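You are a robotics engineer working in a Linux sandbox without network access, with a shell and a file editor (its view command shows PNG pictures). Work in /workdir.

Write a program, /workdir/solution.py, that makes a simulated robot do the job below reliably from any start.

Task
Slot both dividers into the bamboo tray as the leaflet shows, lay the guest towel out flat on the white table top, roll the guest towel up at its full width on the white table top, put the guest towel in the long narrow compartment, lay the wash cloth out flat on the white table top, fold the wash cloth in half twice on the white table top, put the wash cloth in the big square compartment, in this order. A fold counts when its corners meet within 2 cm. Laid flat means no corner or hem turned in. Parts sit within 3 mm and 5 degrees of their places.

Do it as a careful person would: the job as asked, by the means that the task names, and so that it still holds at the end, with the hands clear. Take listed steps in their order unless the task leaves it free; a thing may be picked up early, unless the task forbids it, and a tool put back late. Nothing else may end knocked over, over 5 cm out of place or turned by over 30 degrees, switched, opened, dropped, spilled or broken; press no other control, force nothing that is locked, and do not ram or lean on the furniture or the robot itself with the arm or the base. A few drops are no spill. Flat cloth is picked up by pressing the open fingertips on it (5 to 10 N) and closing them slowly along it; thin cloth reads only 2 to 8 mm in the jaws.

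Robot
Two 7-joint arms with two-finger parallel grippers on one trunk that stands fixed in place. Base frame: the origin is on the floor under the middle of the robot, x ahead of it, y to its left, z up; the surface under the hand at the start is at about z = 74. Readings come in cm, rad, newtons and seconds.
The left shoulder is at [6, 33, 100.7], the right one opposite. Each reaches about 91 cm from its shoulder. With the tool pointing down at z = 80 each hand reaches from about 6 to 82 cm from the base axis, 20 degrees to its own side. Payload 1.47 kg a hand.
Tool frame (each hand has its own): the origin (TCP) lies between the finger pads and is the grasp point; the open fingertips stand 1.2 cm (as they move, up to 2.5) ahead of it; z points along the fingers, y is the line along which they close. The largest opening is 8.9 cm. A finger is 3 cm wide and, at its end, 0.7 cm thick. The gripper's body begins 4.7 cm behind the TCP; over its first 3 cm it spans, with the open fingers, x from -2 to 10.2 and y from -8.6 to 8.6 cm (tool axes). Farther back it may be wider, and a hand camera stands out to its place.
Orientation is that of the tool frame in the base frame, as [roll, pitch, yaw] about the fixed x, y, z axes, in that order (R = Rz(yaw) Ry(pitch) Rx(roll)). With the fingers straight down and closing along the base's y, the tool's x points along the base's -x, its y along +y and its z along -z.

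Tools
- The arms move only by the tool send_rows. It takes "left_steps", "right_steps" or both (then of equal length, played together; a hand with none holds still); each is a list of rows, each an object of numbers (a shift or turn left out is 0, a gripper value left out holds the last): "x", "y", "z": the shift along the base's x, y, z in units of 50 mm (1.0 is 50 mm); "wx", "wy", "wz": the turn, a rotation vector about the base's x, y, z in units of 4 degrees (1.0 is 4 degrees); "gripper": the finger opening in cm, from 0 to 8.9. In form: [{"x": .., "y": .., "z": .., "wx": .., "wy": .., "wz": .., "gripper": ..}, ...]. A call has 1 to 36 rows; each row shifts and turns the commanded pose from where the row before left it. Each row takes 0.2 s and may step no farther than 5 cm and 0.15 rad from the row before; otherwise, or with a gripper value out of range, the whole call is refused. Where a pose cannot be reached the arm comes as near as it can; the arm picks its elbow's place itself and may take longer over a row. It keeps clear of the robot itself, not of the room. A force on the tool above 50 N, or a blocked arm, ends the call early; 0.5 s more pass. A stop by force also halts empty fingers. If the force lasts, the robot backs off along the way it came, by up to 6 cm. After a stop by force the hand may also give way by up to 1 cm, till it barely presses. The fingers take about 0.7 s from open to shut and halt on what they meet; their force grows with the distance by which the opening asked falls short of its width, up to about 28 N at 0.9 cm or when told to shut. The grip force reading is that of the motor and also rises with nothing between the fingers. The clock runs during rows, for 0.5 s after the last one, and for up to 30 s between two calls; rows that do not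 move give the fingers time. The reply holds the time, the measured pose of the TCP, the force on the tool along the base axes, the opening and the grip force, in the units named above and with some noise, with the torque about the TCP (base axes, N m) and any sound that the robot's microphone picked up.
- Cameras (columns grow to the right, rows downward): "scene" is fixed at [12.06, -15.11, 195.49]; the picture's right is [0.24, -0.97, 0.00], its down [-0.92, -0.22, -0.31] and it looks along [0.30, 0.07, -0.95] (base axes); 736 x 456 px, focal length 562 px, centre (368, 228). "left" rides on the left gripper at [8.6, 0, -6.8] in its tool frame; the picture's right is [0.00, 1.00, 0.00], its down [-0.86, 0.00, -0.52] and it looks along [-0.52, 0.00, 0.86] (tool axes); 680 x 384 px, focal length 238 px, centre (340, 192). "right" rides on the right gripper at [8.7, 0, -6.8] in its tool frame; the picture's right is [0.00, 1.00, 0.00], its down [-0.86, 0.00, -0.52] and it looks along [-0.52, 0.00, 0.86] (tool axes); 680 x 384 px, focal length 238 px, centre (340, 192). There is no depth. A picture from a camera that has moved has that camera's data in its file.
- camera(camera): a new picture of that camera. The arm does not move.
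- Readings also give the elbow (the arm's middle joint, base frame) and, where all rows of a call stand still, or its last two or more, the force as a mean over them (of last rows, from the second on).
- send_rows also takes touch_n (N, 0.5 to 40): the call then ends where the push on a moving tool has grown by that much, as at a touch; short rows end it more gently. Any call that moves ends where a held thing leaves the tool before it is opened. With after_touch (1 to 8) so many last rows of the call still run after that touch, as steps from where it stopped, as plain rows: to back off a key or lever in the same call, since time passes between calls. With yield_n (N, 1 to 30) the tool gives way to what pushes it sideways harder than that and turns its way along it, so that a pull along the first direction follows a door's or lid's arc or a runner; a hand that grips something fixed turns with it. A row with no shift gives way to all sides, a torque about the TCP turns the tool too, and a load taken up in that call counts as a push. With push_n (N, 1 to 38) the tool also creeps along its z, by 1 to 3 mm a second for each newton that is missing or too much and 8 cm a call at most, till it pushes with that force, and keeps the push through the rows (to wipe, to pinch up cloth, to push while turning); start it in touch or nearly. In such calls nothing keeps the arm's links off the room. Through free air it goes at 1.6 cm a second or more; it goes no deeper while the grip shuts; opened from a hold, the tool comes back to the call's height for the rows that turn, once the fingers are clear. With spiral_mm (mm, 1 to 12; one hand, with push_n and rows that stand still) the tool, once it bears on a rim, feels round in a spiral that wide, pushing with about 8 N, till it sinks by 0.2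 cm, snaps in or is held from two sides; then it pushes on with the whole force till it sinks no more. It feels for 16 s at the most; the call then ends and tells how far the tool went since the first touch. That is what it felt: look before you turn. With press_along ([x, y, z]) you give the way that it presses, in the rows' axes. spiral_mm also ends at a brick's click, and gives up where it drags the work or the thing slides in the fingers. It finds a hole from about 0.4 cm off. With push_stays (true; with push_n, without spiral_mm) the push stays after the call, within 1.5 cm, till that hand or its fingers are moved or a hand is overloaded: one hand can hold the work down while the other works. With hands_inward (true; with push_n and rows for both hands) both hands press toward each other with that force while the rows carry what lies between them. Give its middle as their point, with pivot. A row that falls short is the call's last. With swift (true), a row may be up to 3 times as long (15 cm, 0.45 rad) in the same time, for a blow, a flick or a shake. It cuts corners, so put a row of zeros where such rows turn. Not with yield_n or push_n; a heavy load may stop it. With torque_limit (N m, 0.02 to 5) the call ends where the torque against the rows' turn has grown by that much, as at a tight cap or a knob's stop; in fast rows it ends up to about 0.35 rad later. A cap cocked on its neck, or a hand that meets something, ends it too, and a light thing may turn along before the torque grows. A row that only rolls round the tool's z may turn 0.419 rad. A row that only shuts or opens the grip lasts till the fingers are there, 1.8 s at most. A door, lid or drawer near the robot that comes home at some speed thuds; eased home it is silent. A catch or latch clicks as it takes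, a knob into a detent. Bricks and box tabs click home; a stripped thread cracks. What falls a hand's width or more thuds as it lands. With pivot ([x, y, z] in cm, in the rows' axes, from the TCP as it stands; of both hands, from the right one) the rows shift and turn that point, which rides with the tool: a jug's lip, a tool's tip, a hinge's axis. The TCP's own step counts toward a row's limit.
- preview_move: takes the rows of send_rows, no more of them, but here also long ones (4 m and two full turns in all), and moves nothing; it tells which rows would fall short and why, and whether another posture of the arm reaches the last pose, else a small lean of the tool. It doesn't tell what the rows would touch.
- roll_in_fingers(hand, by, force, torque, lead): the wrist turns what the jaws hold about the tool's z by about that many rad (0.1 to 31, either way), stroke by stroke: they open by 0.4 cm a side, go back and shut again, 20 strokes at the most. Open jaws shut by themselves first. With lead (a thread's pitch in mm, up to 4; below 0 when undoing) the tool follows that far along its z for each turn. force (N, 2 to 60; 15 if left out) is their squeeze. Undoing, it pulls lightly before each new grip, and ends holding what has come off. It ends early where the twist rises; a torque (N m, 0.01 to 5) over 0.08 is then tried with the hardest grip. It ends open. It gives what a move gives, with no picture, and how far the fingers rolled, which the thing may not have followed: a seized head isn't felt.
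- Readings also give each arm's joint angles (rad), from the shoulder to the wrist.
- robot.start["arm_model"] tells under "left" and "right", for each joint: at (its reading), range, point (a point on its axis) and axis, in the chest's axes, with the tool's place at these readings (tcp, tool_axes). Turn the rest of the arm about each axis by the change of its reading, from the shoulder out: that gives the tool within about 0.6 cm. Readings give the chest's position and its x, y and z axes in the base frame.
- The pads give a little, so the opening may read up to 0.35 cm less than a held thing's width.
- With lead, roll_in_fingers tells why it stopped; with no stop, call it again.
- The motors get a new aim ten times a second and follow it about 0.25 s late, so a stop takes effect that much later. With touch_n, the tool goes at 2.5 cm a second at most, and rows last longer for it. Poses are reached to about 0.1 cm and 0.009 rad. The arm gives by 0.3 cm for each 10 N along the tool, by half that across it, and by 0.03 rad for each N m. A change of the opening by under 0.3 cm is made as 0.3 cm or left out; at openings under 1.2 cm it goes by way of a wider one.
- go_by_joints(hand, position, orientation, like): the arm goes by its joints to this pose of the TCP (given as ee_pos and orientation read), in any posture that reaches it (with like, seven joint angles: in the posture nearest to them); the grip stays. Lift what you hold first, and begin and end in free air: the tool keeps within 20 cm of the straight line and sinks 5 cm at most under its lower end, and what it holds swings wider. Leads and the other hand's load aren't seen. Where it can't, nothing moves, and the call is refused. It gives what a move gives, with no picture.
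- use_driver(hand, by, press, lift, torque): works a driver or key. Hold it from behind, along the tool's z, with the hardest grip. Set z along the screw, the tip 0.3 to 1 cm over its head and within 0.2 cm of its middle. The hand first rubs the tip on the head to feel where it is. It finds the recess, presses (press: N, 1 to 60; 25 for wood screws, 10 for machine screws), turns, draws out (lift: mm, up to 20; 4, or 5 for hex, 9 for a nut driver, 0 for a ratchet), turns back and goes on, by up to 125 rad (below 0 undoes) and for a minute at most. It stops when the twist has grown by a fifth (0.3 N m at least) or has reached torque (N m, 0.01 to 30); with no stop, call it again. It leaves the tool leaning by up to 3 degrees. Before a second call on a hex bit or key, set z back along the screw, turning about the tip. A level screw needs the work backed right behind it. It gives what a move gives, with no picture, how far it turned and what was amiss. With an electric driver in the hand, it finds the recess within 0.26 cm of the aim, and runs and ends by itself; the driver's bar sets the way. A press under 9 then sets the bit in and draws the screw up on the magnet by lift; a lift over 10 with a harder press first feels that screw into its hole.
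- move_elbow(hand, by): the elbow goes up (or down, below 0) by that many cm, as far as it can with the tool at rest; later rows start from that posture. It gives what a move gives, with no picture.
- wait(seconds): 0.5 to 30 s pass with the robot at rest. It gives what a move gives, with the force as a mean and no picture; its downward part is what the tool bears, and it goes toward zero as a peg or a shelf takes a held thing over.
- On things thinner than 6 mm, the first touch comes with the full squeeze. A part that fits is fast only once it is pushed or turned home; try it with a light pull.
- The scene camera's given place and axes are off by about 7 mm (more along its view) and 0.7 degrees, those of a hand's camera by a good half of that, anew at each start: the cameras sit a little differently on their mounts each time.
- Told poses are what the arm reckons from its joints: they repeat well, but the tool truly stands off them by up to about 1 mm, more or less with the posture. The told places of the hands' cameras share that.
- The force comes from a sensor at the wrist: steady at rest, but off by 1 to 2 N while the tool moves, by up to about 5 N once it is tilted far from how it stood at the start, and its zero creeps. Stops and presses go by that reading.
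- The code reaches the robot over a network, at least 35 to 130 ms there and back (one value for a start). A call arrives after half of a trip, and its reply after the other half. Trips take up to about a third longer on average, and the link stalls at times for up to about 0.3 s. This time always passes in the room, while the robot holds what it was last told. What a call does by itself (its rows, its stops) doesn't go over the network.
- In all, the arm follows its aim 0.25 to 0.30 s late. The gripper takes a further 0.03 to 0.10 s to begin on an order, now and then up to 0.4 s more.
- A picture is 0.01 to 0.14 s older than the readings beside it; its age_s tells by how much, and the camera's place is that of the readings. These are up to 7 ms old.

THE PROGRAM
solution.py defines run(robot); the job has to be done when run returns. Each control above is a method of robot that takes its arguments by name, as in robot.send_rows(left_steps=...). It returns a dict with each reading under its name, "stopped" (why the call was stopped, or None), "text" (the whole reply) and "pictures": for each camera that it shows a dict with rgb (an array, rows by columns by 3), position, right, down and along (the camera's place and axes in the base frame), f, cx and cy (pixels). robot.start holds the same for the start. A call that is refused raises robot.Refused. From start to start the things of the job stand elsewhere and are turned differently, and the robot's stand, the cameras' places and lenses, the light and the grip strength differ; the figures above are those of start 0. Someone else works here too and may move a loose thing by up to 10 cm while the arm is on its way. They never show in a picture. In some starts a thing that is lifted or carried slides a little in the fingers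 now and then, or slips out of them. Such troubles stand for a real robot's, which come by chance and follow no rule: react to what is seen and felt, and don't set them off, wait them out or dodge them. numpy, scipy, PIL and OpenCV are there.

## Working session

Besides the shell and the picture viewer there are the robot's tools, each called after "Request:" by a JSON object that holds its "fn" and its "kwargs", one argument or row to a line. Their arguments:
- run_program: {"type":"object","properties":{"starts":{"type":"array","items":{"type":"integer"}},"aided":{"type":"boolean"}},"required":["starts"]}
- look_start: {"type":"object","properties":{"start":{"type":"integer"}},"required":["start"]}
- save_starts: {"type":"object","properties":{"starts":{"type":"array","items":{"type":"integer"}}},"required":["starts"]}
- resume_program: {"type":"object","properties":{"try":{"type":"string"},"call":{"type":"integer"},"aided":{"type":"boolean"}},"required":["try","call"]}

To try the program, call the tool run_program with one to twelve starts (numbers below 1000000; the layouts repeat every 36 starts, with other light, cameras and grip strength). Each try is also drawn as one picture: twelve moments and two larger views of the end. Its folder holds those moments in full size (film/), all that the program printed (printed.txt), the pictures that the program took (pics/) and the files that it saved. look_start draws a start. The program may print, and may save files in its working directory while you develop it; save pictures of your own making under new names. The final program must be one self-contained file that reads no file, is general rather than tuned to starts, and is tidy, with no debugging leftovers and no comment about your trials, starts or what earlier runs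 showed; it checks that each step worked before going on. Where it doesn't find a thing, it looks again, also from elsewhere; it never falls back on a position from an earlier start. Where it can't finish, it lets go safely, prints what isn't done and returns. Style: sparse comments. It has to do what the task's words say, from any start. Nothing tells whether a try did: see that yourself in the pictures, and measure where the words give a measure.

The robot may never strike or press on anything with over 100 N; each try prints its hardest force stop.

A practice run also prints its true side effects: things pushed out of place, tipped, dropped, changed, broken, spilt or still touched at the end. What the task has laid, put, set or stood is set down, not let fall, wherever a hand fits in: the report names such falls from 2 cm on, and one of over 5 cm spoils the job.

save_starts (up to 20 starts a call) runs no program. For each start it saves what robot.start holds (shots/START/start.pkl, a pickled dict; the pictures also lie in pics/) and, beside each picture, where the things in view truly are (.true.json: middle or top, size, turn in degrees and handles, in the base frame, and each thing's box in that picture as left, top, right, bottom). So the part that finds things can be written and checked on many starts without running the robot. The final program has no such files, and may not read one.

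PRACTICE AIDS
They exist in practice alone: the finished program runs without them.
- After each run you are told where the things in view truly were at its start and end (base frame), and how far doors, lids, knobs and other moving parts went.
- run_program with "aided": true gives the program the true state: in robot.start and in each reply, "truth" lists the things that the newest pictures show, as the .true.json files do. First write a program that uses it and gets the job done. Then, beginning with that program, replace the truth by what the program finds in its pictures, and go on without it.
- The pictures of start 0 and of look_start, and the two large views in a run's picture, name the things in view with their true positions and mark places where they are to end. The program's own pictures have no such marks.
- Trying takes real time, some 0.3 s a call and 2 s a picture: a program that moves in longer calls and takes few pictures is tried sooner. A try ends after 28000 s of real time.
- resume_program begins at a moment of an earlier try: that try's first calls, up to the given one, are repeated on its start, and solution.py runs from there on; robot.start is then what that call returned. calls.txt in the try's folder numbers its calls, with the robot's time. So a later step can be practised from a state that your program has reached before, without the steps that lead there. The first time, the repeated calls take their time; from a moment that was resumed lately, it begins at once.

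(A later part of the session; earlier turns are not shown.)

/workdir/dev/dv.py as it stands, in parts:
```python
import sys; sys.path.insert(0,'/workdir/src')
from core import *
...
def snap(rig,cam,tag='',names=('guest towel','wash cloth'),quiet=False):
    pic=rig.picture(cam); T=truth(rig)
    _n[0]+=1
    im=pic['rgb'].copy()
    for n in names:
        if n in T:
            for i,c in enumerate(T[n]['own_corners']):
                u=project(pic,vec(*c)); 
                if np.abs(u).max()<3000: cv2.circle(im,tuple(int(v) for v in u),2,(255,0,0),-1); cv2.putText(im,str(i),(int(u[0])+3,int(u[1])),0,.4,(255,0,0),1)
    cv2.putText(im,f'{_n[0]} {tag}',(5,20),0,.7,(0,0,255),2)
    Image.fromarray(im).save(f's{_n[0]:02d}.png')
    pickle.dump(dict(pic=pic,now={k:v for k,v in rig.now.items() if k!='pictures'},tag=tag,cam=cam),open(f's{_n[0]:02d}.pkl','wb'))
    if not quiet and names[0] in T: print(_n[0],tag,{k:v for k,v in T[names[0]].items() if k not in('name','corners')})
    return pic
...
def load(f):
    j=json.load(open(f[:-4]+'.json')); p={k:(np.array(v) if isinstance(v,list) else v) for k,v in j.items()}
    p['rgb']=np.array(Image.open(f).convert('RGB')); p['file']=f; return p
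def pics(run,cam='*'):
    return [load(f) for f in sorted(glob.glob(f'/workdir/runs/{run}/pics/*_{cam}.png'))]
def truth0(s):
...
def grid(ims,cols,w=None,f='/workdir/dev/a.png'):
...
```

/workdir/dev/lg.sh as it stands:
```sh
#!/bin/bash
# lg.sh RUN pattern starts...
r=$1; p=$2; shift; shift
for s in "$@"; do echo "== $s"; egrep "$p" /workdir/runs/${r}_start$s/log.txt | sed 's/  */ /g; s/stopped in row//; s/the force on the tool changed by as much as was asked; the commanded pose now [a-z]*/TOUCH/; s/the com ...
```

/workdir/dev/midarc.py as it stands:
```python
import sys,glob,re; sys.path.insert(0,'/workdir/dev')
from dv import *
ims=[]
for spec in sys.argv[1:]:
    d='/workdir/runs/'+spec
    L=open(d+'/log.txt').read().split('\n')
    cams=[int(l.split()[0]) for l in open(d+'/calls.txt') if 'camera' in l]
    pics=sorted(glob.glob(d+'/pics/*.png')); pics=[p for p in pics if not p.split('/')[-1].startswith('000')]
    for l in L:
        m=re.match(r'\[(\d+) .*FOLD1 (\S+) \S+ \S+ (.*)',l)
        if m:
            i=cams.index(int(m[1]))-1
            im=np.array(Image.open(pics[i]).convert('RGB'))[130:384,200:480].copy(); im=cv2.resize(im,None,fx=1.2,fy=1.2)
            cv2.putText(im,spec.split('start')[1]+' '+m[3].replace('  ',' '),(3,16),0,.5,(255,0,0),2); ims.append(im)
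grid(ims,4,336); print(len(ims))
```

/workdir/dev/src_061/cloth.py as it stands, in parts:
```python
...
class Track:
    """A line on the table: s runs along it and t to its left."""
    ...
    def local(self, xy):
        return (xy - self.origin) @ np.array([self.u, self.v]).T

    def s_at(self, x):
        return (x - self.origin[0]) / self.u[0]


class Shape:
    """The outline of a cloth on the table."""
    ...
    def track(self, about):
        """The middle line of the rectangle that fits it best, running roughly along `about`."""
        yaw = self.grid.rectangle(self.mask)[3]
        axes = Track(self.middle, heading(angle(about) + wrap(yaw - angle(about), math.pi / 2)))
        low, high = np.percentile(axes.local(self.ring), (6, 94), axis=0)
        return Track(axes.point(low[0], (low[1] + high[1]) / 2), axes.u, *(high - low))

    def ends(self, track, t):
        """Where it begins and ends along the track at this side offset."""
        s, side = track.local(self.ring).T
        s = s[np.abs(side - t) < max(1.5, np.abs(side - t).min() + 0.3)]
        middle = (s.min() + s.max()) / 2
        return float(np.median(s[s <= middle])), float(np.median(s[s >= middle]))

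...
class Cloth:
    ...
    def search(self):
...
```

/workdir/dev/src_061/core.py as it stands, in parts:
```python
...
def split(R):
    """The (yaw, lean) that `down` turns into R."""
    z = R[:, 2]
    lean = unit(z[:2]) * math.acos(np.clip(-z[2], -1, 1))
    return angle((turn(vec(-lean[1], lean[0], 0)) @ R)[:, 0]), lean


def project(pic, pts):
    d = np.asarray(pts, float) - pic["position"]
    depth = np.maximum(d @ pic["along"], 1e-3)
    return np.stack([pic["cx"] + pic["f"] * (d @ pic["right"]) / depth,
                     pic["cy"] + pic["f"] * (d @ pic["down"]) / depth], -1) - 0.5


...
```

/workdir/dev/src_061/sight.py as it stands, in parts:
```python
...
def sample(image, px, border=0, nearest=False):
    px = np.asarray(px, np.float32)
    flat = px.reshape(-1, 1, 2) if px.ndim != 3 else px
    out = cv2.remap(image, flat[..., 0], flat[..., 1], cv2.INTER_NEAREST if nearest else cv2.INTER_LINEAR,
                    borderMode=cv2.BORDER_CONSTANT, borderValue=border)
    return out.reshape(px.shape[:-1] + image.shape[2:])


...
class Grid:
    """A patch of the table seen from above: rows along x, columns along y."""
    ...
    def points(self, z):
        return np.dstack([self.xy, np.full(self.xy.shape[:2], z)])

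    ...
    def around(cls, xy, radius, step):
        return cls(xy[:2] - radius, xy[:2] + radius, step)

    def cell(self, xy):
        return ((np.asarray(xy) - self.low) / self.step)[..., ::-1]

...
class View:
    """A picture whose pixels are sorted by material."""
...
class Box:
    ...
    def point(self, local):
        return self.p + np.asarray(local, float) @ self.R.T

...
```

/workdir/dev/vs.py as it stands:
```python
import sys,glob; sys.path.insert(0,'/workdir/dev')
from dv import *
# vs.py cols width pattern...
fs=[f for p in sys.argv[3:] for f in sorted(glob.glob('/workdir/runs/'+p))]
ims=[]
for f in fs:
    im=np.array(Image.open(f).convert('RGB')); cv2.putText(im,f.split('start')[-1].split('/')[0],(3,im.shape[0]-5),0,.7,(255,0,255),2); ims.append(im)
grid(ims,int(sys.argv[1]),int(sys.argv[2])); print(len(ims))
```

View /workdir/dev/a.png

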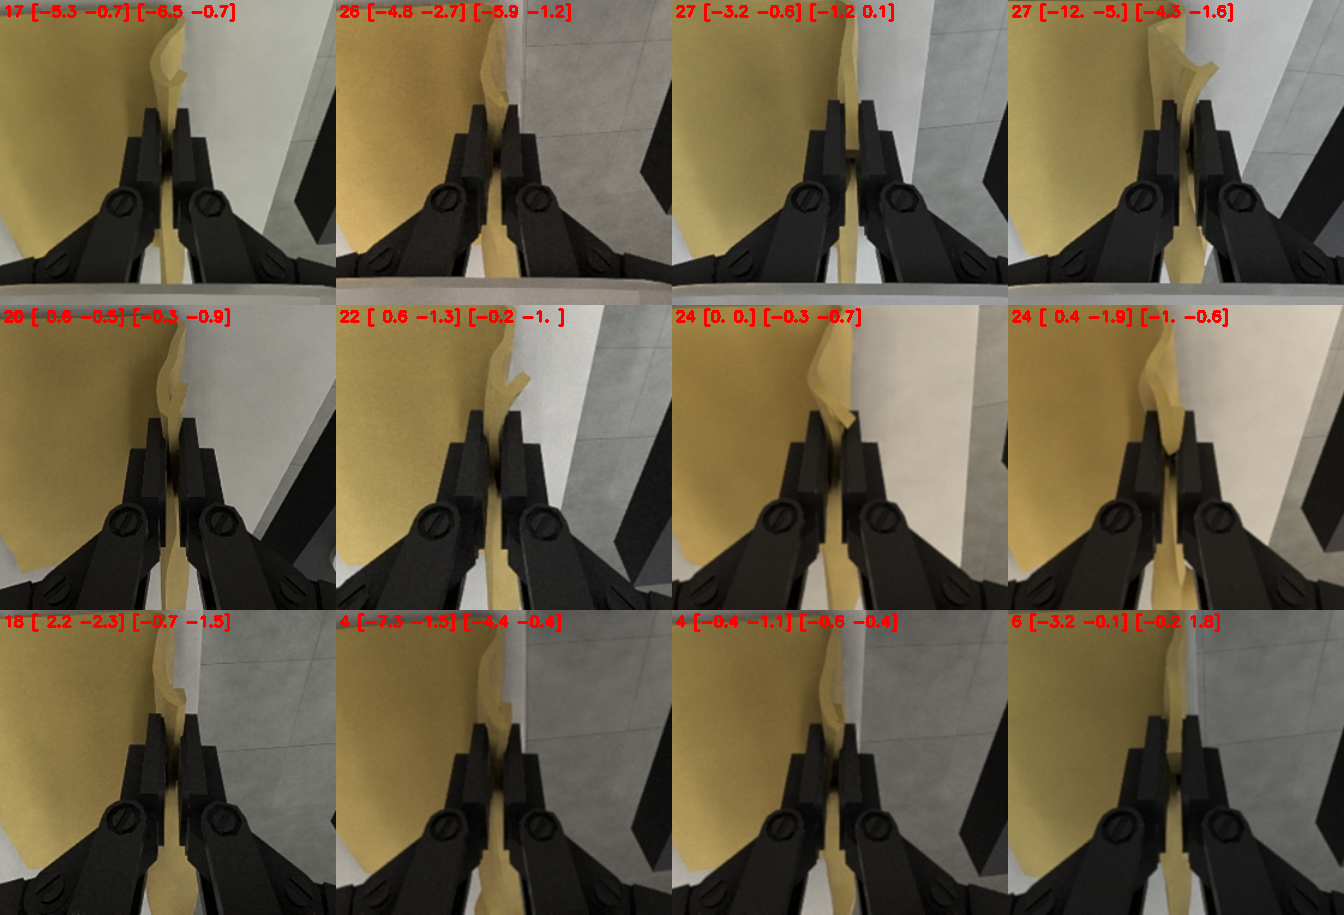

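```bash
cd /workdir; sed -i 's/\[130:384,200:480\].copy(); im=cv2.resize(im,None,fx=1.2,fy=1.2)/[130:310,270:410].copy()/; s/grid(ims,4,336)/grid(ims,10,140)/; s/cv2.putText(im,spec.split(.start.)\[1\]+. .+m\[3\].replace(.  .,. .),(3,16),0,.5,(255,0,0),2)/[cv2.putText(im,t,(1,12+14*k),0,.42,(255,0,0),1) for k,t in enumerate([spec.replace("start","")]+m[3].replace("  "," ").split("] ["))]/' dev/midarc.py; python3 dev/midarc.py $(cd runs; ls -d 061_start{7,9,13,16,19,28} 062_start* 063_start*)
```

```text
39
```

View /workdir/dev/a.png

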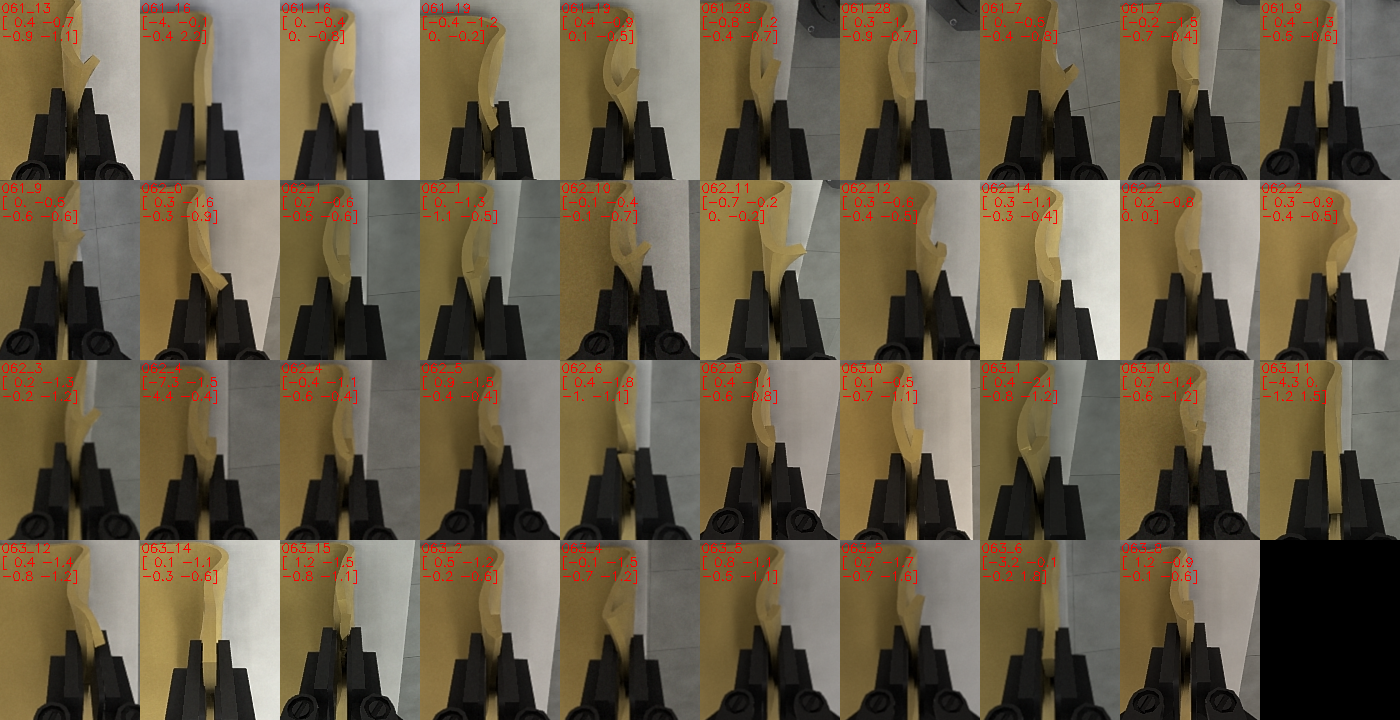

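```bash
cd /workdir; sed -n 1,75p src/sight.py; cat runs/063_start6/pics/$(ls runs/063_start6/pics | grep json | sed -n 20p)
```

```text
from core import *

# ---------------------------------------------------------------- seeing

TABLE = 74.0
TRAY = vec(30.8, 34.2, 4.5)
WALL = 0.6
LONG = vec(32.8, 0.6, 5.0)
SHORT = vec(19.3, 0.6, 5.0)
CROSS = vec(-5.0, 3.8)  # where the dividers meet, in the tray's frame
PLAIN, HIDDEN, BAMBOO, WALNUT, GREEN, YELLOW = range(6)


def remount(pic, mount):
    """The picture's camera, shifted by mount[:3] and turned by mount[3:] in its own axes."""
    axes = np.array([pic["right"], pic["down"], pic["along"]], float).T
    new = axes @ turn(mount[3:])
    return {**pic, "position": np.array(pic["position"]) + axes @ mount[:3],
            "right": new[:, 0], "down": new[:, 1], "along": new[:, 2]}


def sample(image, px, border=0, nearest=False):
    px = np.asarray(px, np.float32)
    flat = px.reshape(-1, 1, 2) if px.ndim != 3 else px
    out = cv2.remap(image, flat[..., 0], flat[..., 1], cv2.INTER_NEAREST if nearest else cv2.INTER_LINEAR,
                    borderMode=cv2.BORDER_CONSTANT, borderValue=border)
    return out.reshape(px.shape[:-1] + image.shape[2:])


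def colours(rgb):
    """Per pixel: log red/green, log green/blue and log brightness."""
    f = np.log(cv2.GaussianBlur(rgb.astype(np.float32), (0, 0), 0.8) + 3)
    return np.stack([f[..., 0] - f[..., 1], f[..., 1] - f[..., 2], f[..., 1]], -1)


class Grid:
    """A patch of the table seen from above: rows along x, columns along y."""

    def __init__(self, low, high, step):
        self.low, self.step = np.asarray(low, float), step
        self.xy = np.stack(np.meshgrid(np.arange(low[0], high[0], step), np.arange(low[1], high[1], step),
                                       indexing="ij"), -1)

    def points(self, z):
        return np.dstack([self.xy, np.full(self.xy.shape[:2], z)])

    @classmethod
    def around(cls, xy, radius, step):
        return cls(xy[:2] - radius, xy[:2] + radius, step)

    def cell(self, xy):
        return ((np.asarray(xy) - self.low) / self.step)[..., ::-1]

    def disc(self, diameter):
        n = int(diameter / self.step) | 1
        return cv2.getStructuringElement(cv2.MORPH_ELLIPSE, (n, n))

    def opened(self, mask, diameter):
        return cv2.morphologyEx(mask.astype(np.uint8), cv2.MORPH_OPEN, self.disc(diameter)) > 0

    def closed(self, mask, diameter):
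        return cv2.morphologyEx(mask.astype(np.uint8), cv2.MORPH_CLOSE, self.disc(diameter)) > 0

    def area(self, mask):
        return float(mask.sum()) * self.step ** 2

    def pieces(self, mask, least):
        labels, count = ndimage.label(mask, np.ones((3, 3)))
        sizes = np.bincount(labels.ravel())[1:] * self.step ** 2
        return [labels == k + 1 for k in np.argsort(-sizes) if sizes[k] >= least]

    def rectangle(self, mask):
        """Middle, length, breadth and heading of the smallest rectangle round the mask."""
        c, (a, b), degrees = cv2.minAreaRect(self.xy[mask].astype(np.float32))
        return vec(*c), max(a, b), min(a, b), math.radians(degrees + (0 if a >= b else 90))
{"position": [36.76, 5.03, 91.84], "right": [-0.9933, 0.0626, 0.097], "down": [0.1038, 0.8535, 0.5108], "along": [-0.0508, 0.5174, -0.8542], "f": 238.4, "cx": 340.0, "cy": 192.0, "age_s": 0.034}
```

```bash
cd /workdir; cat > dev/midchk.py <<'EOF'
import sys,glob,re,json,pickle; sys.path[:0]=['/workdir/dev','/workdir/src']
from dv import grid
from wash import *
from PIL import Image
ims=[]
for spec in sys.argv[1:]:
    d='/workdir/runs/'+spec
    L=open(d+'/log.txt').read().split('\n')
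    cams=[int(l.split()[0]) for l in open(d+'/calls.txt') if 'camera' in l]
    pics=sorted(glob.glob(d+'/pics/*.png')); pics=[p for p in pics if not p.split('/')[-1].startswith('000')]
    for l in L:
        m=re.search(r'look (\d+) w',l)
        if m: n=int(m[1])
        m=re.match(r'\[(\d+) .*FOLD1 (\S+) \S+ \S+ (.*)',l)
        if m:
            i=cams.index(int(m[1]))-1
            pic={k:np.array(v) if isinstance(v,list) else v for k,v in json.load(open(pics[i][:-3]+'json')).items()}; pic['rgb']=np.array(Image.open(pics[i]).convert('RGB'))
            a=pickle.load(open(d+f'/v{n-1:02d}.pkl','rb')); z=pickle.load(open(d+f'/v{n:02d}.pkl','rb'))
            shape=Shape.of(View(a['pic'],a['white']['right'],np.zeros(6)),YELLOW); track=shape.track(AHEAD)
            draw=max(track.length-track.s_at(max(a['near']+17.5,51)),.5)
            v=View(pic,a['white']['right'],a['mount']['right']); g=Grid.around(track.point(track.length-draw),24,.15)
            seen=Shape.of(v,YELLOW,LYING,g); ends={t:seen.ends(track,t)[1] for t in (10.5,-10.5)}; across=Track(track.origin,track.v)
            shift=seen.ends(across,2.5-ends[-10.5])[0]-shape.ends(across,-2.5)[0]
            k0=np.array(a['true']['own_corners']); far=sorted(np.argsort(k0[:,0])[2:],key=lambda j:-k0[j,1]); k1=np.array(z['true']['own_corners'])
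            tf=track.local(k1[far,:2])
            print(spec,'draw %.1f'%draw,'ends err',np.round([ends[10.5]-tf[0,0]-.3,ends[-10.5]-tf[1,0]-.3],1),'shift %.1f true %.1f'%(shift,tf[:,1].mean()),m[3])
            im=sample(v.pic['rgb'],project(v.pic,g.points(LYING))).copy(); cv2.polylines(im,[g.cell(seen.ring).astype(np.int32)],True,(255,0,0),1)
            for p in k1[far]: cv2.circle(im,tuple(g.cell(p[:2]).astype(int).tolist()),3,(0,0,255),-1)
            ims.append(im[::-1,::-1].copy())
grid(ims,4,320)
EOF
python3 dev/midchk.py 061_start16 063_start11 063_start6 064_start27 063_start14 064_start18 064_start30 063_start1 063_start15
```

```text
061_start16 draw 12.8 ends err [-6.4 -0.9] shift -0.4 true -0.0 [-4.  -0.1] [-0.4  2.2]
061_start16 draw 14.6 ends err [-0.3 -0.3] shift 0.5 true 0.6 [ 0.  -0.4] [ 0.  -0.8]
063_start11 draw 13.6 ends err [-6.7 -1.8] shift -0.5 true -0.1 [-4.3  0. ] [-1.2  1.5]
063_start6 draw 15.4 ends err [-5.7 -1. ] shift 0.3 true -0.3 [-3.2 -0.1] [-0.2  1.8]
064_start27 draw 15.3 ends err [-5.5 -1.6] shift -0.2 true -0.2 [-3.2 -0.6] [-1.2  0.1]
064_start27 draw 16.6 ends err [-5.6 -0.4] shift 0.2 true 0.4 [-12.  -5.] [-4.3 -1.6]
063_start14 draw 15.9 ends err [-0.3  0.1] shift 0.5 true 0.0 [ 0.1 -1.1] [-0.3 -0.6]
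064_start18 draw 13.2 ends err [ 0.2 -0.4] shift 0.3 true 0.9 [ 2.2 -2.3] [-0.7 -1.5]
064_start30 draw 12.7 ends err [ 1.  -0.5] shift -0.0 true 0.3 [ 1.6 -2.1] [-0.4 -1.5]
064_start30 draw 12.8 ends err [ 0.7 -0.6] shift -0.0 true 0.4 [ 1.2 -1.6] [-0.4 -1.4]
063_start1 draw 13.7 ends err [ 1.  -0.9] shift -1.1 true -0.8 [ 0.4 -2.1] [-0.8 -1.2]
063_start15 draw 17.3 ends err [ 0.7 -0.4] shift -0.1 true -0.1 [ 1.2 -1.5] [-0.8 -1.1]
```

View /workdir/dev/a.png

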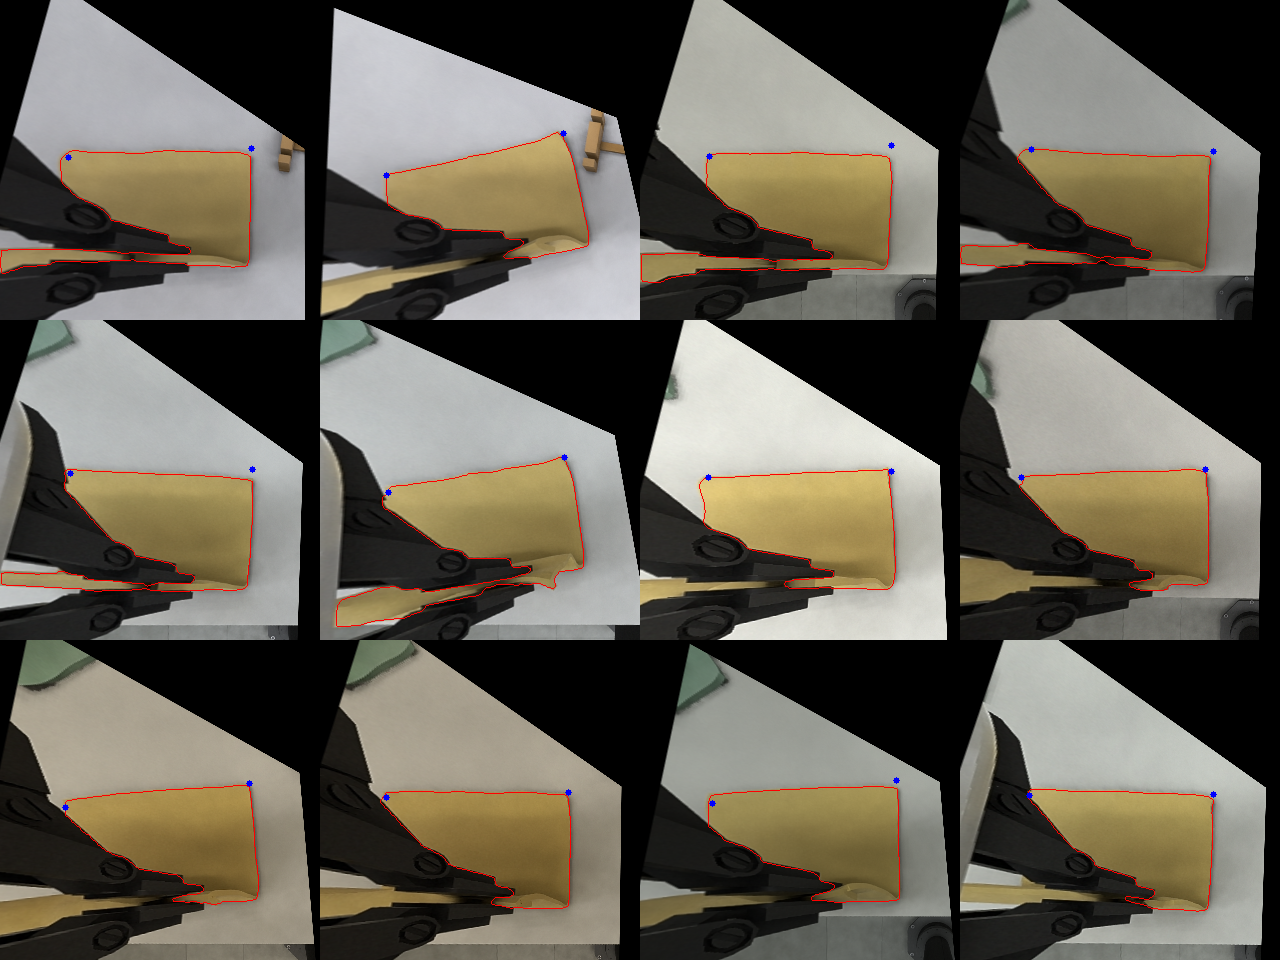

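```bash
cd /workdir; python3 dev/midchk.py 064_start17 064_start26 062_start4 064_start20 064_start21 064_start22 064_start24 064_start25 064_start29 064_start23; python3 dev/vs.py 4 300 064_start17/v10w.png 064_start26/v09w.png 064_start18/v12w.png 064_start30/v08w.png
```

```text
064_start17 draw 15.7 ends err [-0.  -0.5] shift 0.3 true -0.2 [-5.3 -0.7] [-6.5 -0.7]
064_start26 draw 12.8 ends err [ 0.4 -0.3] shift 0.3 true 0.5 [-4.8 -2.7] [-5.9 -1.2]
062_start4 draw 13.1 ends err [-0.6  0. ] shift 0.1 true 0.1 [-7.3 -1.5] [-4.4 -0.4]
062_start4 draw 12.9 ends err [ 0.4 -0.4] shift -0.3 true 0.1 [-0.4 -1.1] [-0.6 -0.4]
064_start20 draw 16.1 ends err [ 0.2 -0.5] shift 0.2 true 0.0 [ 0.6 -0.5] [-0.3 -0.9]
064_start21 draw 12.0 ends err [ 0.7 -0.8] shift -0.4 true -0.6 [ 0.5 -1.5] [-0.9 -0.9]
064_start22 draw 13.1 ends err [ 0.3 -0.3] shift 0.2 true -0.0 [ 0.6 -1.3] [-0.2 -1. ]
064_start24 draw 16.9 ends err [ 0.1 -0.4] shift 0.4 true -0.2 [0. 0.] [-0.3 -0.7]
064_start24 draw 16.8 ends err [ 1.  -0.9] shift -0.2 true -0.5 [ 0.4 -1.9] [-1.  -0.6]
064_start25 draw 13.5 ends err [ 0.2 -0.9] shift -0.5 true -0.2 [ 0.7 -1.4] [-0.9 -0.6]
064_start29 draw 16.7 ends err [ 0.4 -0.6] shift 0.1 true 0.1 [ 0.2 -1.2] [-1.1 -1.4]
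064_start23 draw 12.0 ends err [ 0.3 -0.6] shift 0.2 true 0.5 [ 0.6 -1.3] [-0.4 -0.5]
4
```

View /workdir/dev/a.png

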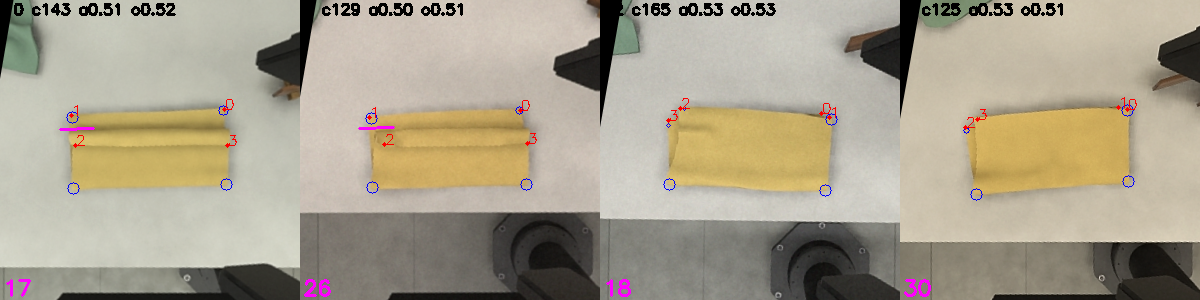

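```bash
cd /workdir; W=190 dev/lg.sh 061 '.' 45 | sed -n '/stow/,$p' | head -24; ls runs/061_start45/ runs/061_start45/film | tr '\n' ' '; grep -h "EDGE" runs/064_start2[045]/log.txt | head -5
```

```text
[190 464s] stow -> False 
[194 471s] look 12 g a0.19 0.19 o[45. -45.5] -4d 27.4x9.7 gap2.6 80.4
[200 489s] pinch [('r', 1.2, 0.0)]
[204 510s] set_down 
[204 510s] retrieve 
[219 534s] look 13 g a0.04 0.26 o[25.2 25.7] 4d 9.9x4.7 gap1.6 5.2
[222 544s] pinch [('l', 0.0, 0.0)]
[223 547s] slide 
[227 552s] look 14 g a0.04 0.26 o[23. 21.8] 0d 9.9x4.8 gap1.6 5.2
[230 562s] pinch [('l', 0.0, 0.01)]
[231 565s] slide 
[235 572s] look 15 g a0.04 0.26 o[24.9 15.6] 5d 9.9x4.6 gap1.6 5.2
[238 583s] pinch [('l', 0.0, 0.01)]
[239 585s] slide 
[240 587s] STOP {} out of reach (([25.95, 10.97, 109.92]), ([-0.3, -1. , 0.4])) (([27.58, 16.24, 91.77]), ([0.5, -0.3, 0.]))
[241 588s] STOP {} out of reach (([26.13, 10.43, 109.96]), ([-0.2, -1.1, 0.5])) (([27.58, 16.44, 91.88]), ([0.3, -0.4, -0.2]))
[244 590s] look 16 g a0.04 0.26 o[26.2 12.] 2d 9.9x4.7 gap1.3 5.2
[247 598s] pinch [('l', 0.0, 0.0)]
[248 600s] slide 
[249 602s] STOP {} out of reach (([27.91, 5.32, 109.85]), ([-0.5, -1. , 0.5])) (([29.79, 12.39, 91.91]), ([0.6, -0.4, 0.]))
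[255 613s] look 17 g a0.04 0.26 o[26.9 9.7] 4d 9.9x4.6 gap1.5 5.2
[258 623s] pinch [('l', 0.0, 0.0)]
[259 626s] slide 
[263 632s] look 18 g a0.04 0.26 o[27.3 8.5] 4d 10.0x4.6 gap1.4 5.2
runs/061_start45/: calls.txt film film.png log.txt p01.png p02.png p03.png p04.png p05.png p06.png pics printed.txt solution.py t190.pkl t190.png v01.pkl v01w.png v02.pkl v02w.png v03.pkl v03g.png v04.pkl v04g.png v05.pkl v05g.png v06.pkl v06g.png v07.pkl v07g.png v08.pkl v08g.png v09.pkl v09g.png v10.pkl v10g.png v11.pkl v11g.png v12.pkl v12g.png v13.pkl v13g.png v14.pkl v14g.png v15.pkl v15g.png v16.pkl v16g.png v17.pkl v17g.png v18.pkl v18g.png v19.pkl v19g.png v20.pkl v20g.png  runs/061_start45/film: 00_0s.png 01_25s.png 02_48s.png 03_92s.png 04_124s.png 05_162s.png 06_203s.png 07_260s.png 08_330s.png 09_462s.png 10_576s.png 11_683s.png [107 230s] EDGE w 1.91 z 1.4
[119 254s] EDGE w 2.08 z 1.19
[131 279s] EDGE w 2.11 z 1.12
[143 303s] EDGE w 2.28 z 1.26
[155 327s] EDGE w 2.15 z 1.3
```

```bash
cd /workdir; wc -l src/*.py; cat src/core.py
```

```text
  239 src/bench.py
  538 src/cloth.py
  253 src/core.py
   21 src/main.py
  330 src/sight.py
  146 src/towel.py
   95 src/wash.py
  319 src/wood.py
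 1941 total
import collections
import itertools
import math
import re

import cv2
import numpy as np
from scipy import ndimage
from scipy.spatial import distance
from scipy.spatial.transform import Rotation

HANDS = ("left", "right")
UP = np.array([0.0, 0.0, 1.0])
OPEN = 8.9


class Failed(Exception):
    pass


class Slipped(Exception):
    pass


class Blocked(Exception):
    pass


# ---------------------------------------------------------------- geometry

def vec(*v):
    return np.array(v, float)


def unit(v):
    v = np.asarray(v, float)
    return v / max(np.linalg.norm(v), 1e-9)


def norm(v):
    return float(np.linalg.norm(v))


def heading(a):
    return vec(math.cos(a), math.sin(a))


def angle(v):
    return math.atan2(v[1], v[0])


def perp(v):
    return vec(-v[1], v[0])


def wrap(a, period=2 * math.pi):
    return (a + period / 2) % period - period / 2


def at(xy, z):
    return vec(xy[0], xy[1], z)


def turn(rotvec):
    return Rotation.from_rotvec(rotvec).as_matrix()


def rotvec(R):
    return Rotation.from_matrix(R).as_rotvec()


def down(yaw, lean=None):
    """Fingers down, camera toward `yaw`; `lean` tips the fingers that way by its length in rad."""
    c, s = math.cos(yaw), math.sin(yaw)
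    R = np.array([[c, s, 0], [s, -c, 0], [0, 0, -1.0]])
    return R if lean is None else turn(vec(lean[1], -lean[0], 0)) @ R


def split(R):
    """The (yaw, lean) that `down` turns into R."""
    z = R[:, 2]
    lean = unit(z[:2]) * math.acos(np.clip(-z[2], -1, 1))
    return angle((turn(vec(-lean[1], lean[0], 0)) @ R)[:, 0]), lean


def project(pic, pts):
    d = np.asarray(pts, float) - pic["position"]
    depth = np.maximum(d @ pic["along"], 1e-3)
    return np.stack([pic["cx"] + pic["f"] * (d @ pic["right"]) / depth,
                     pic["cy"] + pic["f"] * (d @ pic["down"]) / depth], -1) - 0.5


def rays(pic, px):
    px = np.asarray(px, float) + 0.5
    return (pic["along"] + (px[..., :1] - pic["cx"]) / pic["f"] * pic["right"]
            + (px[..., 1:] - pic["cy"]) / pic["f"] * pic["down"])


def on_plane(pic, px, z):
    d = rays(pic, px)
    return pic["position"] + d * ((z - pic["position"][2]) / np.minimum(d[..., 2:], -1e-3))


# ---------------------------------------------------------------- arms

def axis_turn(a, q):
    K = np.array([[0, -a[2], a[1]], [a[2], 0, -a[0]], [-a[1], a[0], 0]])
    return np.eye(3) + math.sin(q) * K + (1 - math.cos(q)) * K @ K


class Kinematics:
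    def __init__(self, model, chest):
        self.q0 = np.array(model["at"])
        self.low, self.high = np.array(model["range"]).T
        self.points = np.array(model["point"]) + chest
        self.axes = np.array([unit(a) for a in model["axis"]])
        self.tcp = np.array(model["tcp"]) + chest
        self.tool = Rotation.from_matrix(np.array(model["tool_axes"]).T).as_matrix()
        self.shoulder = self.points[0]
        wrist = self.points[5]
        self.arm = norm(self.points[3] - self.shoulder) + norm(wrist - self.points[3])
        offset = self.tcp - wrist
        self.along = float(offset @ self.tool[:, 2])
        self.aside = math.sqrt(max(norm(offset) ** 2 - self.along ** 2, 0))

    def forward(self, q):
        R, t, points, axes = np.eye(3), np.zeros(3), [], []
        for p, a, dq in zip(self.points, self.axes, q - self.q0):
            points.append(R @ p + t)
            axes.append(R @ a)
            step = axis_turn(a, dq)
            t = t + R @ (p - step @ p)
            R = R @ step
        return R @ self.tcp + t, R @ self.tool, np.array(points), np.array(axes)

    def slack(self, p, R):
        """How much farther the arm could stretch at this pose."""
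        v = p - R[:, 2] * self.along - self.shoulder
        axial = float(v @ R[:, 2])
        radial = math.sqrt(max(v @ v - axial ** 2, 0))
        return self.arm - math.hypot(axial, radial - self.aside)


class Rig:
    """Both arms. A pose is [x, y, z, yaw, lean x, lean y, opening]."""

    def __init__(self, robot):
        self.robot = robot
        self.now = robot.start
        chest = np.array(self.now["chest position"])
        self.arms = {h: Kinematics(self.now["arm_model"][h], chest) for h in HANDS}
        self.grip = {h: min(self.now[h + "_grip_width"], OPEN) for h in HANDS}
        self.short_row = None

    def tool(self, hand):
        return (np.array(self.now[hand + "_ee_pos"], float),
                Rotation.from_euler("xyz", self.now[hand + "_orientation"]).as_matrix())

    def bearing(self, hand, p):
        """The yaw at which the last joint stands near its middle."""
        return angle(np.asarray(p)[:2] - self.arms[hand].shoulder[:2]) + (0.2 if hand == "right" else -0.2)

    def pose(self, hand):
        p, R = self.tool(hand)
        yaw, lean = split(R)
        q7 = self.now[hand + "_joint angles"][6]
        guess = self.bearing(hand, p) + (q7 if hand == "left" else -q7)
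        return vec(*p, guess + wrap(yaw - guess), *lean, self.grip[hand])

    def width(self, hand):
        return self.now[hand + "_grip_width"]

    def force(self, hand):
        return np.array(self.now[hand + "_force"], float)

    def take(self, reply):
        self.now = {**self.now, **reply}
        return reply

    def rows(self, paths, speed):
        last = {h: self.pose(h) for h in paths}
        rows, legs = {h: [] for h in paths}, []
        for k in range(len(next(iter(paths.values())))):
            count = 1
            for h in paths:
                d = paths[h][k] - last[h]
                count = max(count, norm(d[:3]) / min(speed * 0.2, 4.9),
                            (abs(d[3]) + norm(d[4:6])) / min(0.145, 0.03 + speed * 0.012))
            count = math.ceil(count - 1e-6)
            legs += [k] * count
            for h in paths:
                a, b = last[h], np.asarray(paths[h][k], float)
                for i in range(count):
                    u, v = a + (b - a) * i / count, a + (b - a) * (i + 1) / count
                    w = rotvec(down(v[3], v[4:6]) @ down(u[3], u[4:6]).T) / math.radians(4)
                    d = (v - u)[:3] / 5
                    rows[h].append(dict(zip(("x", "y", "z", "wx", "wy", "wz", "gripper"),
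                                            map(float, (*d, *w, np.clip(v[6], 0, OPEN))))))
                last[h] = b
        return rows, legs

    def send(self, rows, **options):
        for k in range(0, len(next(iter(rows.values()))), 36):
            reply = self.take(self.robot.send_rows(**{h + "_steps": r[k:k + 36] for h, r in rows.items()}, **options))
            for h, r in rows.items():
                for row in r[k:k + 36]:
                    self.grip[h] = row.get("gripper", self.grip[h])
            if "left the tool" in (reply["stopped"] or ""):
                raise Slipped(reply["stopped"])
            short = re.search(r"out of reach[^:]*: row (\d+)", reply["text"])
            if reply["stopped"] or short:
                self.short_row = k + int(short[1]) - 1 if short else None
                return reply["stopped"] or "out of reach"
        return None

    def move(self, paths, speed=22, **options):
        return self.send(self.rows({h: np.atleast_2d(p) for h, p in paths.items()}, speed)[0], **options)

    def go(self, paths, speed=24):
        """A move that should meet nothing. A waypoint out of reach is passed as nearly as may be."""
        paths = {h: np.atleast_2d(p) for h, p in paths.items()}
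        while len(next(iter(paths.values()))):
            rows, legs = self.rows(paths, speed)
            stop = self.send(rows)
            if not stop:
                return
            if "out of reach" not in stop:
                raise Blocked(stop)
            paths = {h: p[legs[self.short_row] + 1:] for h, p in paths.items()}

    def feel(self, hand):
        """Force and torque on the tool at rest."""
        self.send({hand: [{}, {}]})
        return self.force(hand), np.array(self.now[hand + "_wrist_torque"], float)

    def picture(self, camera):
        return self.take(self.robot.camera(camera=camera))["pictures"][camera]


def tip_reach(opening):
    """How far the fingertips stand ahead of the TCP."""
    return float(np.interp(opening, [0, 2, 3, 4.5, 6, 7.5, OPEN], [2.5, 2.55, 2.5, 2.36, 2.1, 1.73, 1.23]))


def pose(p, yaw, lean=(0, 0), grip=OPEN):
    return vec(*p, yaw, *lean, grip)


def moved(P, dx=0.0, dy=0.0, dz=0.0, grip=None):
    Q = P + vec(dx, dy, dz, 0, 0, 0, 0)
    if grip is not None:
        Q[6] = grip
    return Q
```

```bash
cd /workdir; cat src/wash.py; cat src/main.py
```

```text
from towel import *

# ---------------------------------------------------------------- the wash cloth

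SQUARE = vec(5.05, -6.5, 0), vec(19.5, 20.0)
BITE = 3.5


class WashCloth(Cloth):
    SKEW, EXTRA, SIDE, GRIP = 0.8, 0.9, 4.2, -1.5

    def __init__(self, bench):
        super().__init__(bench, YELLOW, vec(27.6, 27.6), "wash cloth")

    def raise_edge(self, shape, track, sides, tilt, draw):
        """Lift the edge at the track's start half way over, drawing the cloth back by `draw` first."""
        begin = self.scoop(shape, track, sides, BITE, tilt) - draw
        self.stroke(track, {h: (0, t) for h, t in sides.items()},
                    [(begin + draw, 1.5, 0, 0), (begin + 0.8, 3.5, 0, 0), (begin + 3.6, 7, 0, 0),
                     (track.length - draw - 14.5, 9, -0.1, 0)], 8)
        self.check_hold(*sides)

    def lay_edge(self, track, goals, height):
        """Bring the held edge down so that it ends at these (s, t)."""
        spots, lean = {h: (s - BITE, t) for h, (s, t) in goals.items()}, -0.4
        self.stroke(track, spots, [(-6.3, 7.5, lean * 0.7, 0), (-2.1, 4.5, lean, 0), (0, height, lean, 0)], 8)
        self.check_hold(*spots)
        self.unhand(track, spots, 0, height, lean, 4.5)
        self.place = track.point(np.mean([s for s, _ in goals.values()]) - 7)

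    def first_fold(self, shape):
        """Near hem onto far hem, a little to the right: the second fold moves the inner layer's corner the other way."""
        b, track, sides = self.b, shape.track(AHEAD), {"left": 10.5, "right": -10.5}
        draw = max(track.length - track.s_at(max(b.near + 17.5, 51)), 0.5)
        self.raise_edge(shape, track, sides, 0.1, draw)
        b.send({h: [{}] for h in HANDS})
        seen = Shape.of(b.see("right"), self.kind, LYING, Grid.around(track.point(track.length - draw), 24, 0.15))
        if not seen:
            raise Slipped(self.name)
        ends = {h: seen.ends(track, t)[1] for h, t in sides.items()}
        across = Track(track.origin, track.v)
        shift = seen.ends(across, 2.5 - ends["right"])[0] - shape.ends(across, -2.5)[0]
        self.lay_edge(track, {h: (ends[h], t + np.clip(shift, -3, 3) - self.SKEW) for h, t in sides.items()}, 1.4)
        self.look()
        shape = Shape.of(self.view, self.kind, TABLE + 0.7)
        track = shape.track(AHEAD)
        even = abs(track.length - 13.7) < 0.7 and abs(track.breadth - 28.1) < 0.8 and max(shape.gaps(track)) < 1.4
        return shape if even else None

    def second_fold(self, shape):
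        """The left end onto the right one, held near its loose corners."""
        track = shape.track(-LEFTWARD)
        self.b.rest("right")
        self.raise_edge(shape, track, {"left": self.SIDE}, 0.14, 0)
        self.lay_edge(track, {"left": (shape.ends(track, self.SIDE)[1] + self.EXTRA, self.SIDE)}, 1.9)
        self.b.rest("left")
        self.view = self.b.look_down("right", self.place, 30, 0.9)
        return self.tidy(TABLE)

    def tidy(self, base):
        """Its outline in the last view, if it is square and its top layer ends close to the lower ones."""
        shape = Shape.of(self.view, self.kind, base + 1.6, Grid.around(self.place, 17, 0.1))
        top = shape and shape.top_face(self.view, base + 1.6)
        if not top:
            return None
        track = shape.track(LEFTWARD)
        across = Track(track.origin, track.v)
        whole, upper = shape.ends(track, -4), top.ends(track, -3.5)
        short = math.hypot(upper[0] - whole[0], top.ends(across, -4)[0] - shape.ends(across, -3)[0])
        self.measures = vec(np.ptp(whole), np.ptp(upper), upper[0] - whole[0], short, track.breadth, shape.gaps(track)[0], top.area)
        good = (np.ptp(whole) + np.ptp(upper) < 27.9 and short < 2.4 and abs(track.breadth - 14) < 1.1
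                and shape.gaps(track)[0] < 1.5 and top.area > 105)
        return shape if good else None

    def shape_up(self, shape):
        """Fold it twice. Returns its outline, or None if its corners do not meet."""
        shape = self.first_fold(shape)
        return shape and self.second_fold(shape)

    def stow(self, shape):
        """Take it by its loose edges, and let the fold touch down first and trail."""
        b, track, side = self.b, shape.track(LEFTWARD), self.GRIP

        def over(s, z, grip=0.0):
            u = heading(angle(track.u) + wrap(b.tray.yaw - angle(track.u), math.pi / 2))
            tip = at(Track(b.tray.point(SQUARE[0])[:2], u).point(s, side), FLOOR + z)
            return self.reaching("right", tip, self.yaws["right"] + wrap(angle(u) - angle(track.u)), grip=grip, way=perp(u))

        s = self.scoop(shape, track, {"right": side}, 4.5, 0.2)
        self.stroke(track, {"right": (s, side)}, [(0, 3, 0, 0), (4, 9, 0, 0), (4, 18, 0, 0)], 8)
        self.check_hold("right")
        self.over_tray(lambda: over(8, 18))
        b.go({"right": [over(8, 18), over(8, 13), over(6, 10.5), over(1, 6.5), over(-1.5, 3.8), over(-2.3, 2.0)]}, 8)
        b.go({"right": [over(-2.5, 2.0, 1.8), over(-3.6, 2.2, 3.4), over(-4.6, 2.6, 5), over(-4.6, 2.6, 5), over(-4.8, 9, 5)]}, 4)
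        return self.in_tray(*SQUARE, 2.0) is not None and self.tidy(FLOOR) is not None
from wash import *

# ---------------------------------------------------------------- the job


def run(robot):
    bench = Bench(robot)
    towel, wash = Towel(bench), WashCloth(bench)
    steps = [("looking over the table", bench.survey),
             ("slotting the long divider", Slotter(bench, LONG, "long divider").run),
             ("slotting the short divider", Slotter(bench, SHORT, "short divider").run),
             ("clearing a place for the towel", lambda: (bench.find_lane(), wash.park())),
             ("laying out, rolling and stowing the guest towel", lambda: towel.run(wash)),
             ("laying out, folding and stowing the wash cloth", wash.run)]
    try:
        while steps:
            steps[0][1]()
            steps.pop(0)
    except (Failed, Slipped, Blocked, robot.Refused) as reason:
        print(f"Stopped: {reason}. Not done: " + "; ".join(name for name, _ in steps))
    bench.finish()
```

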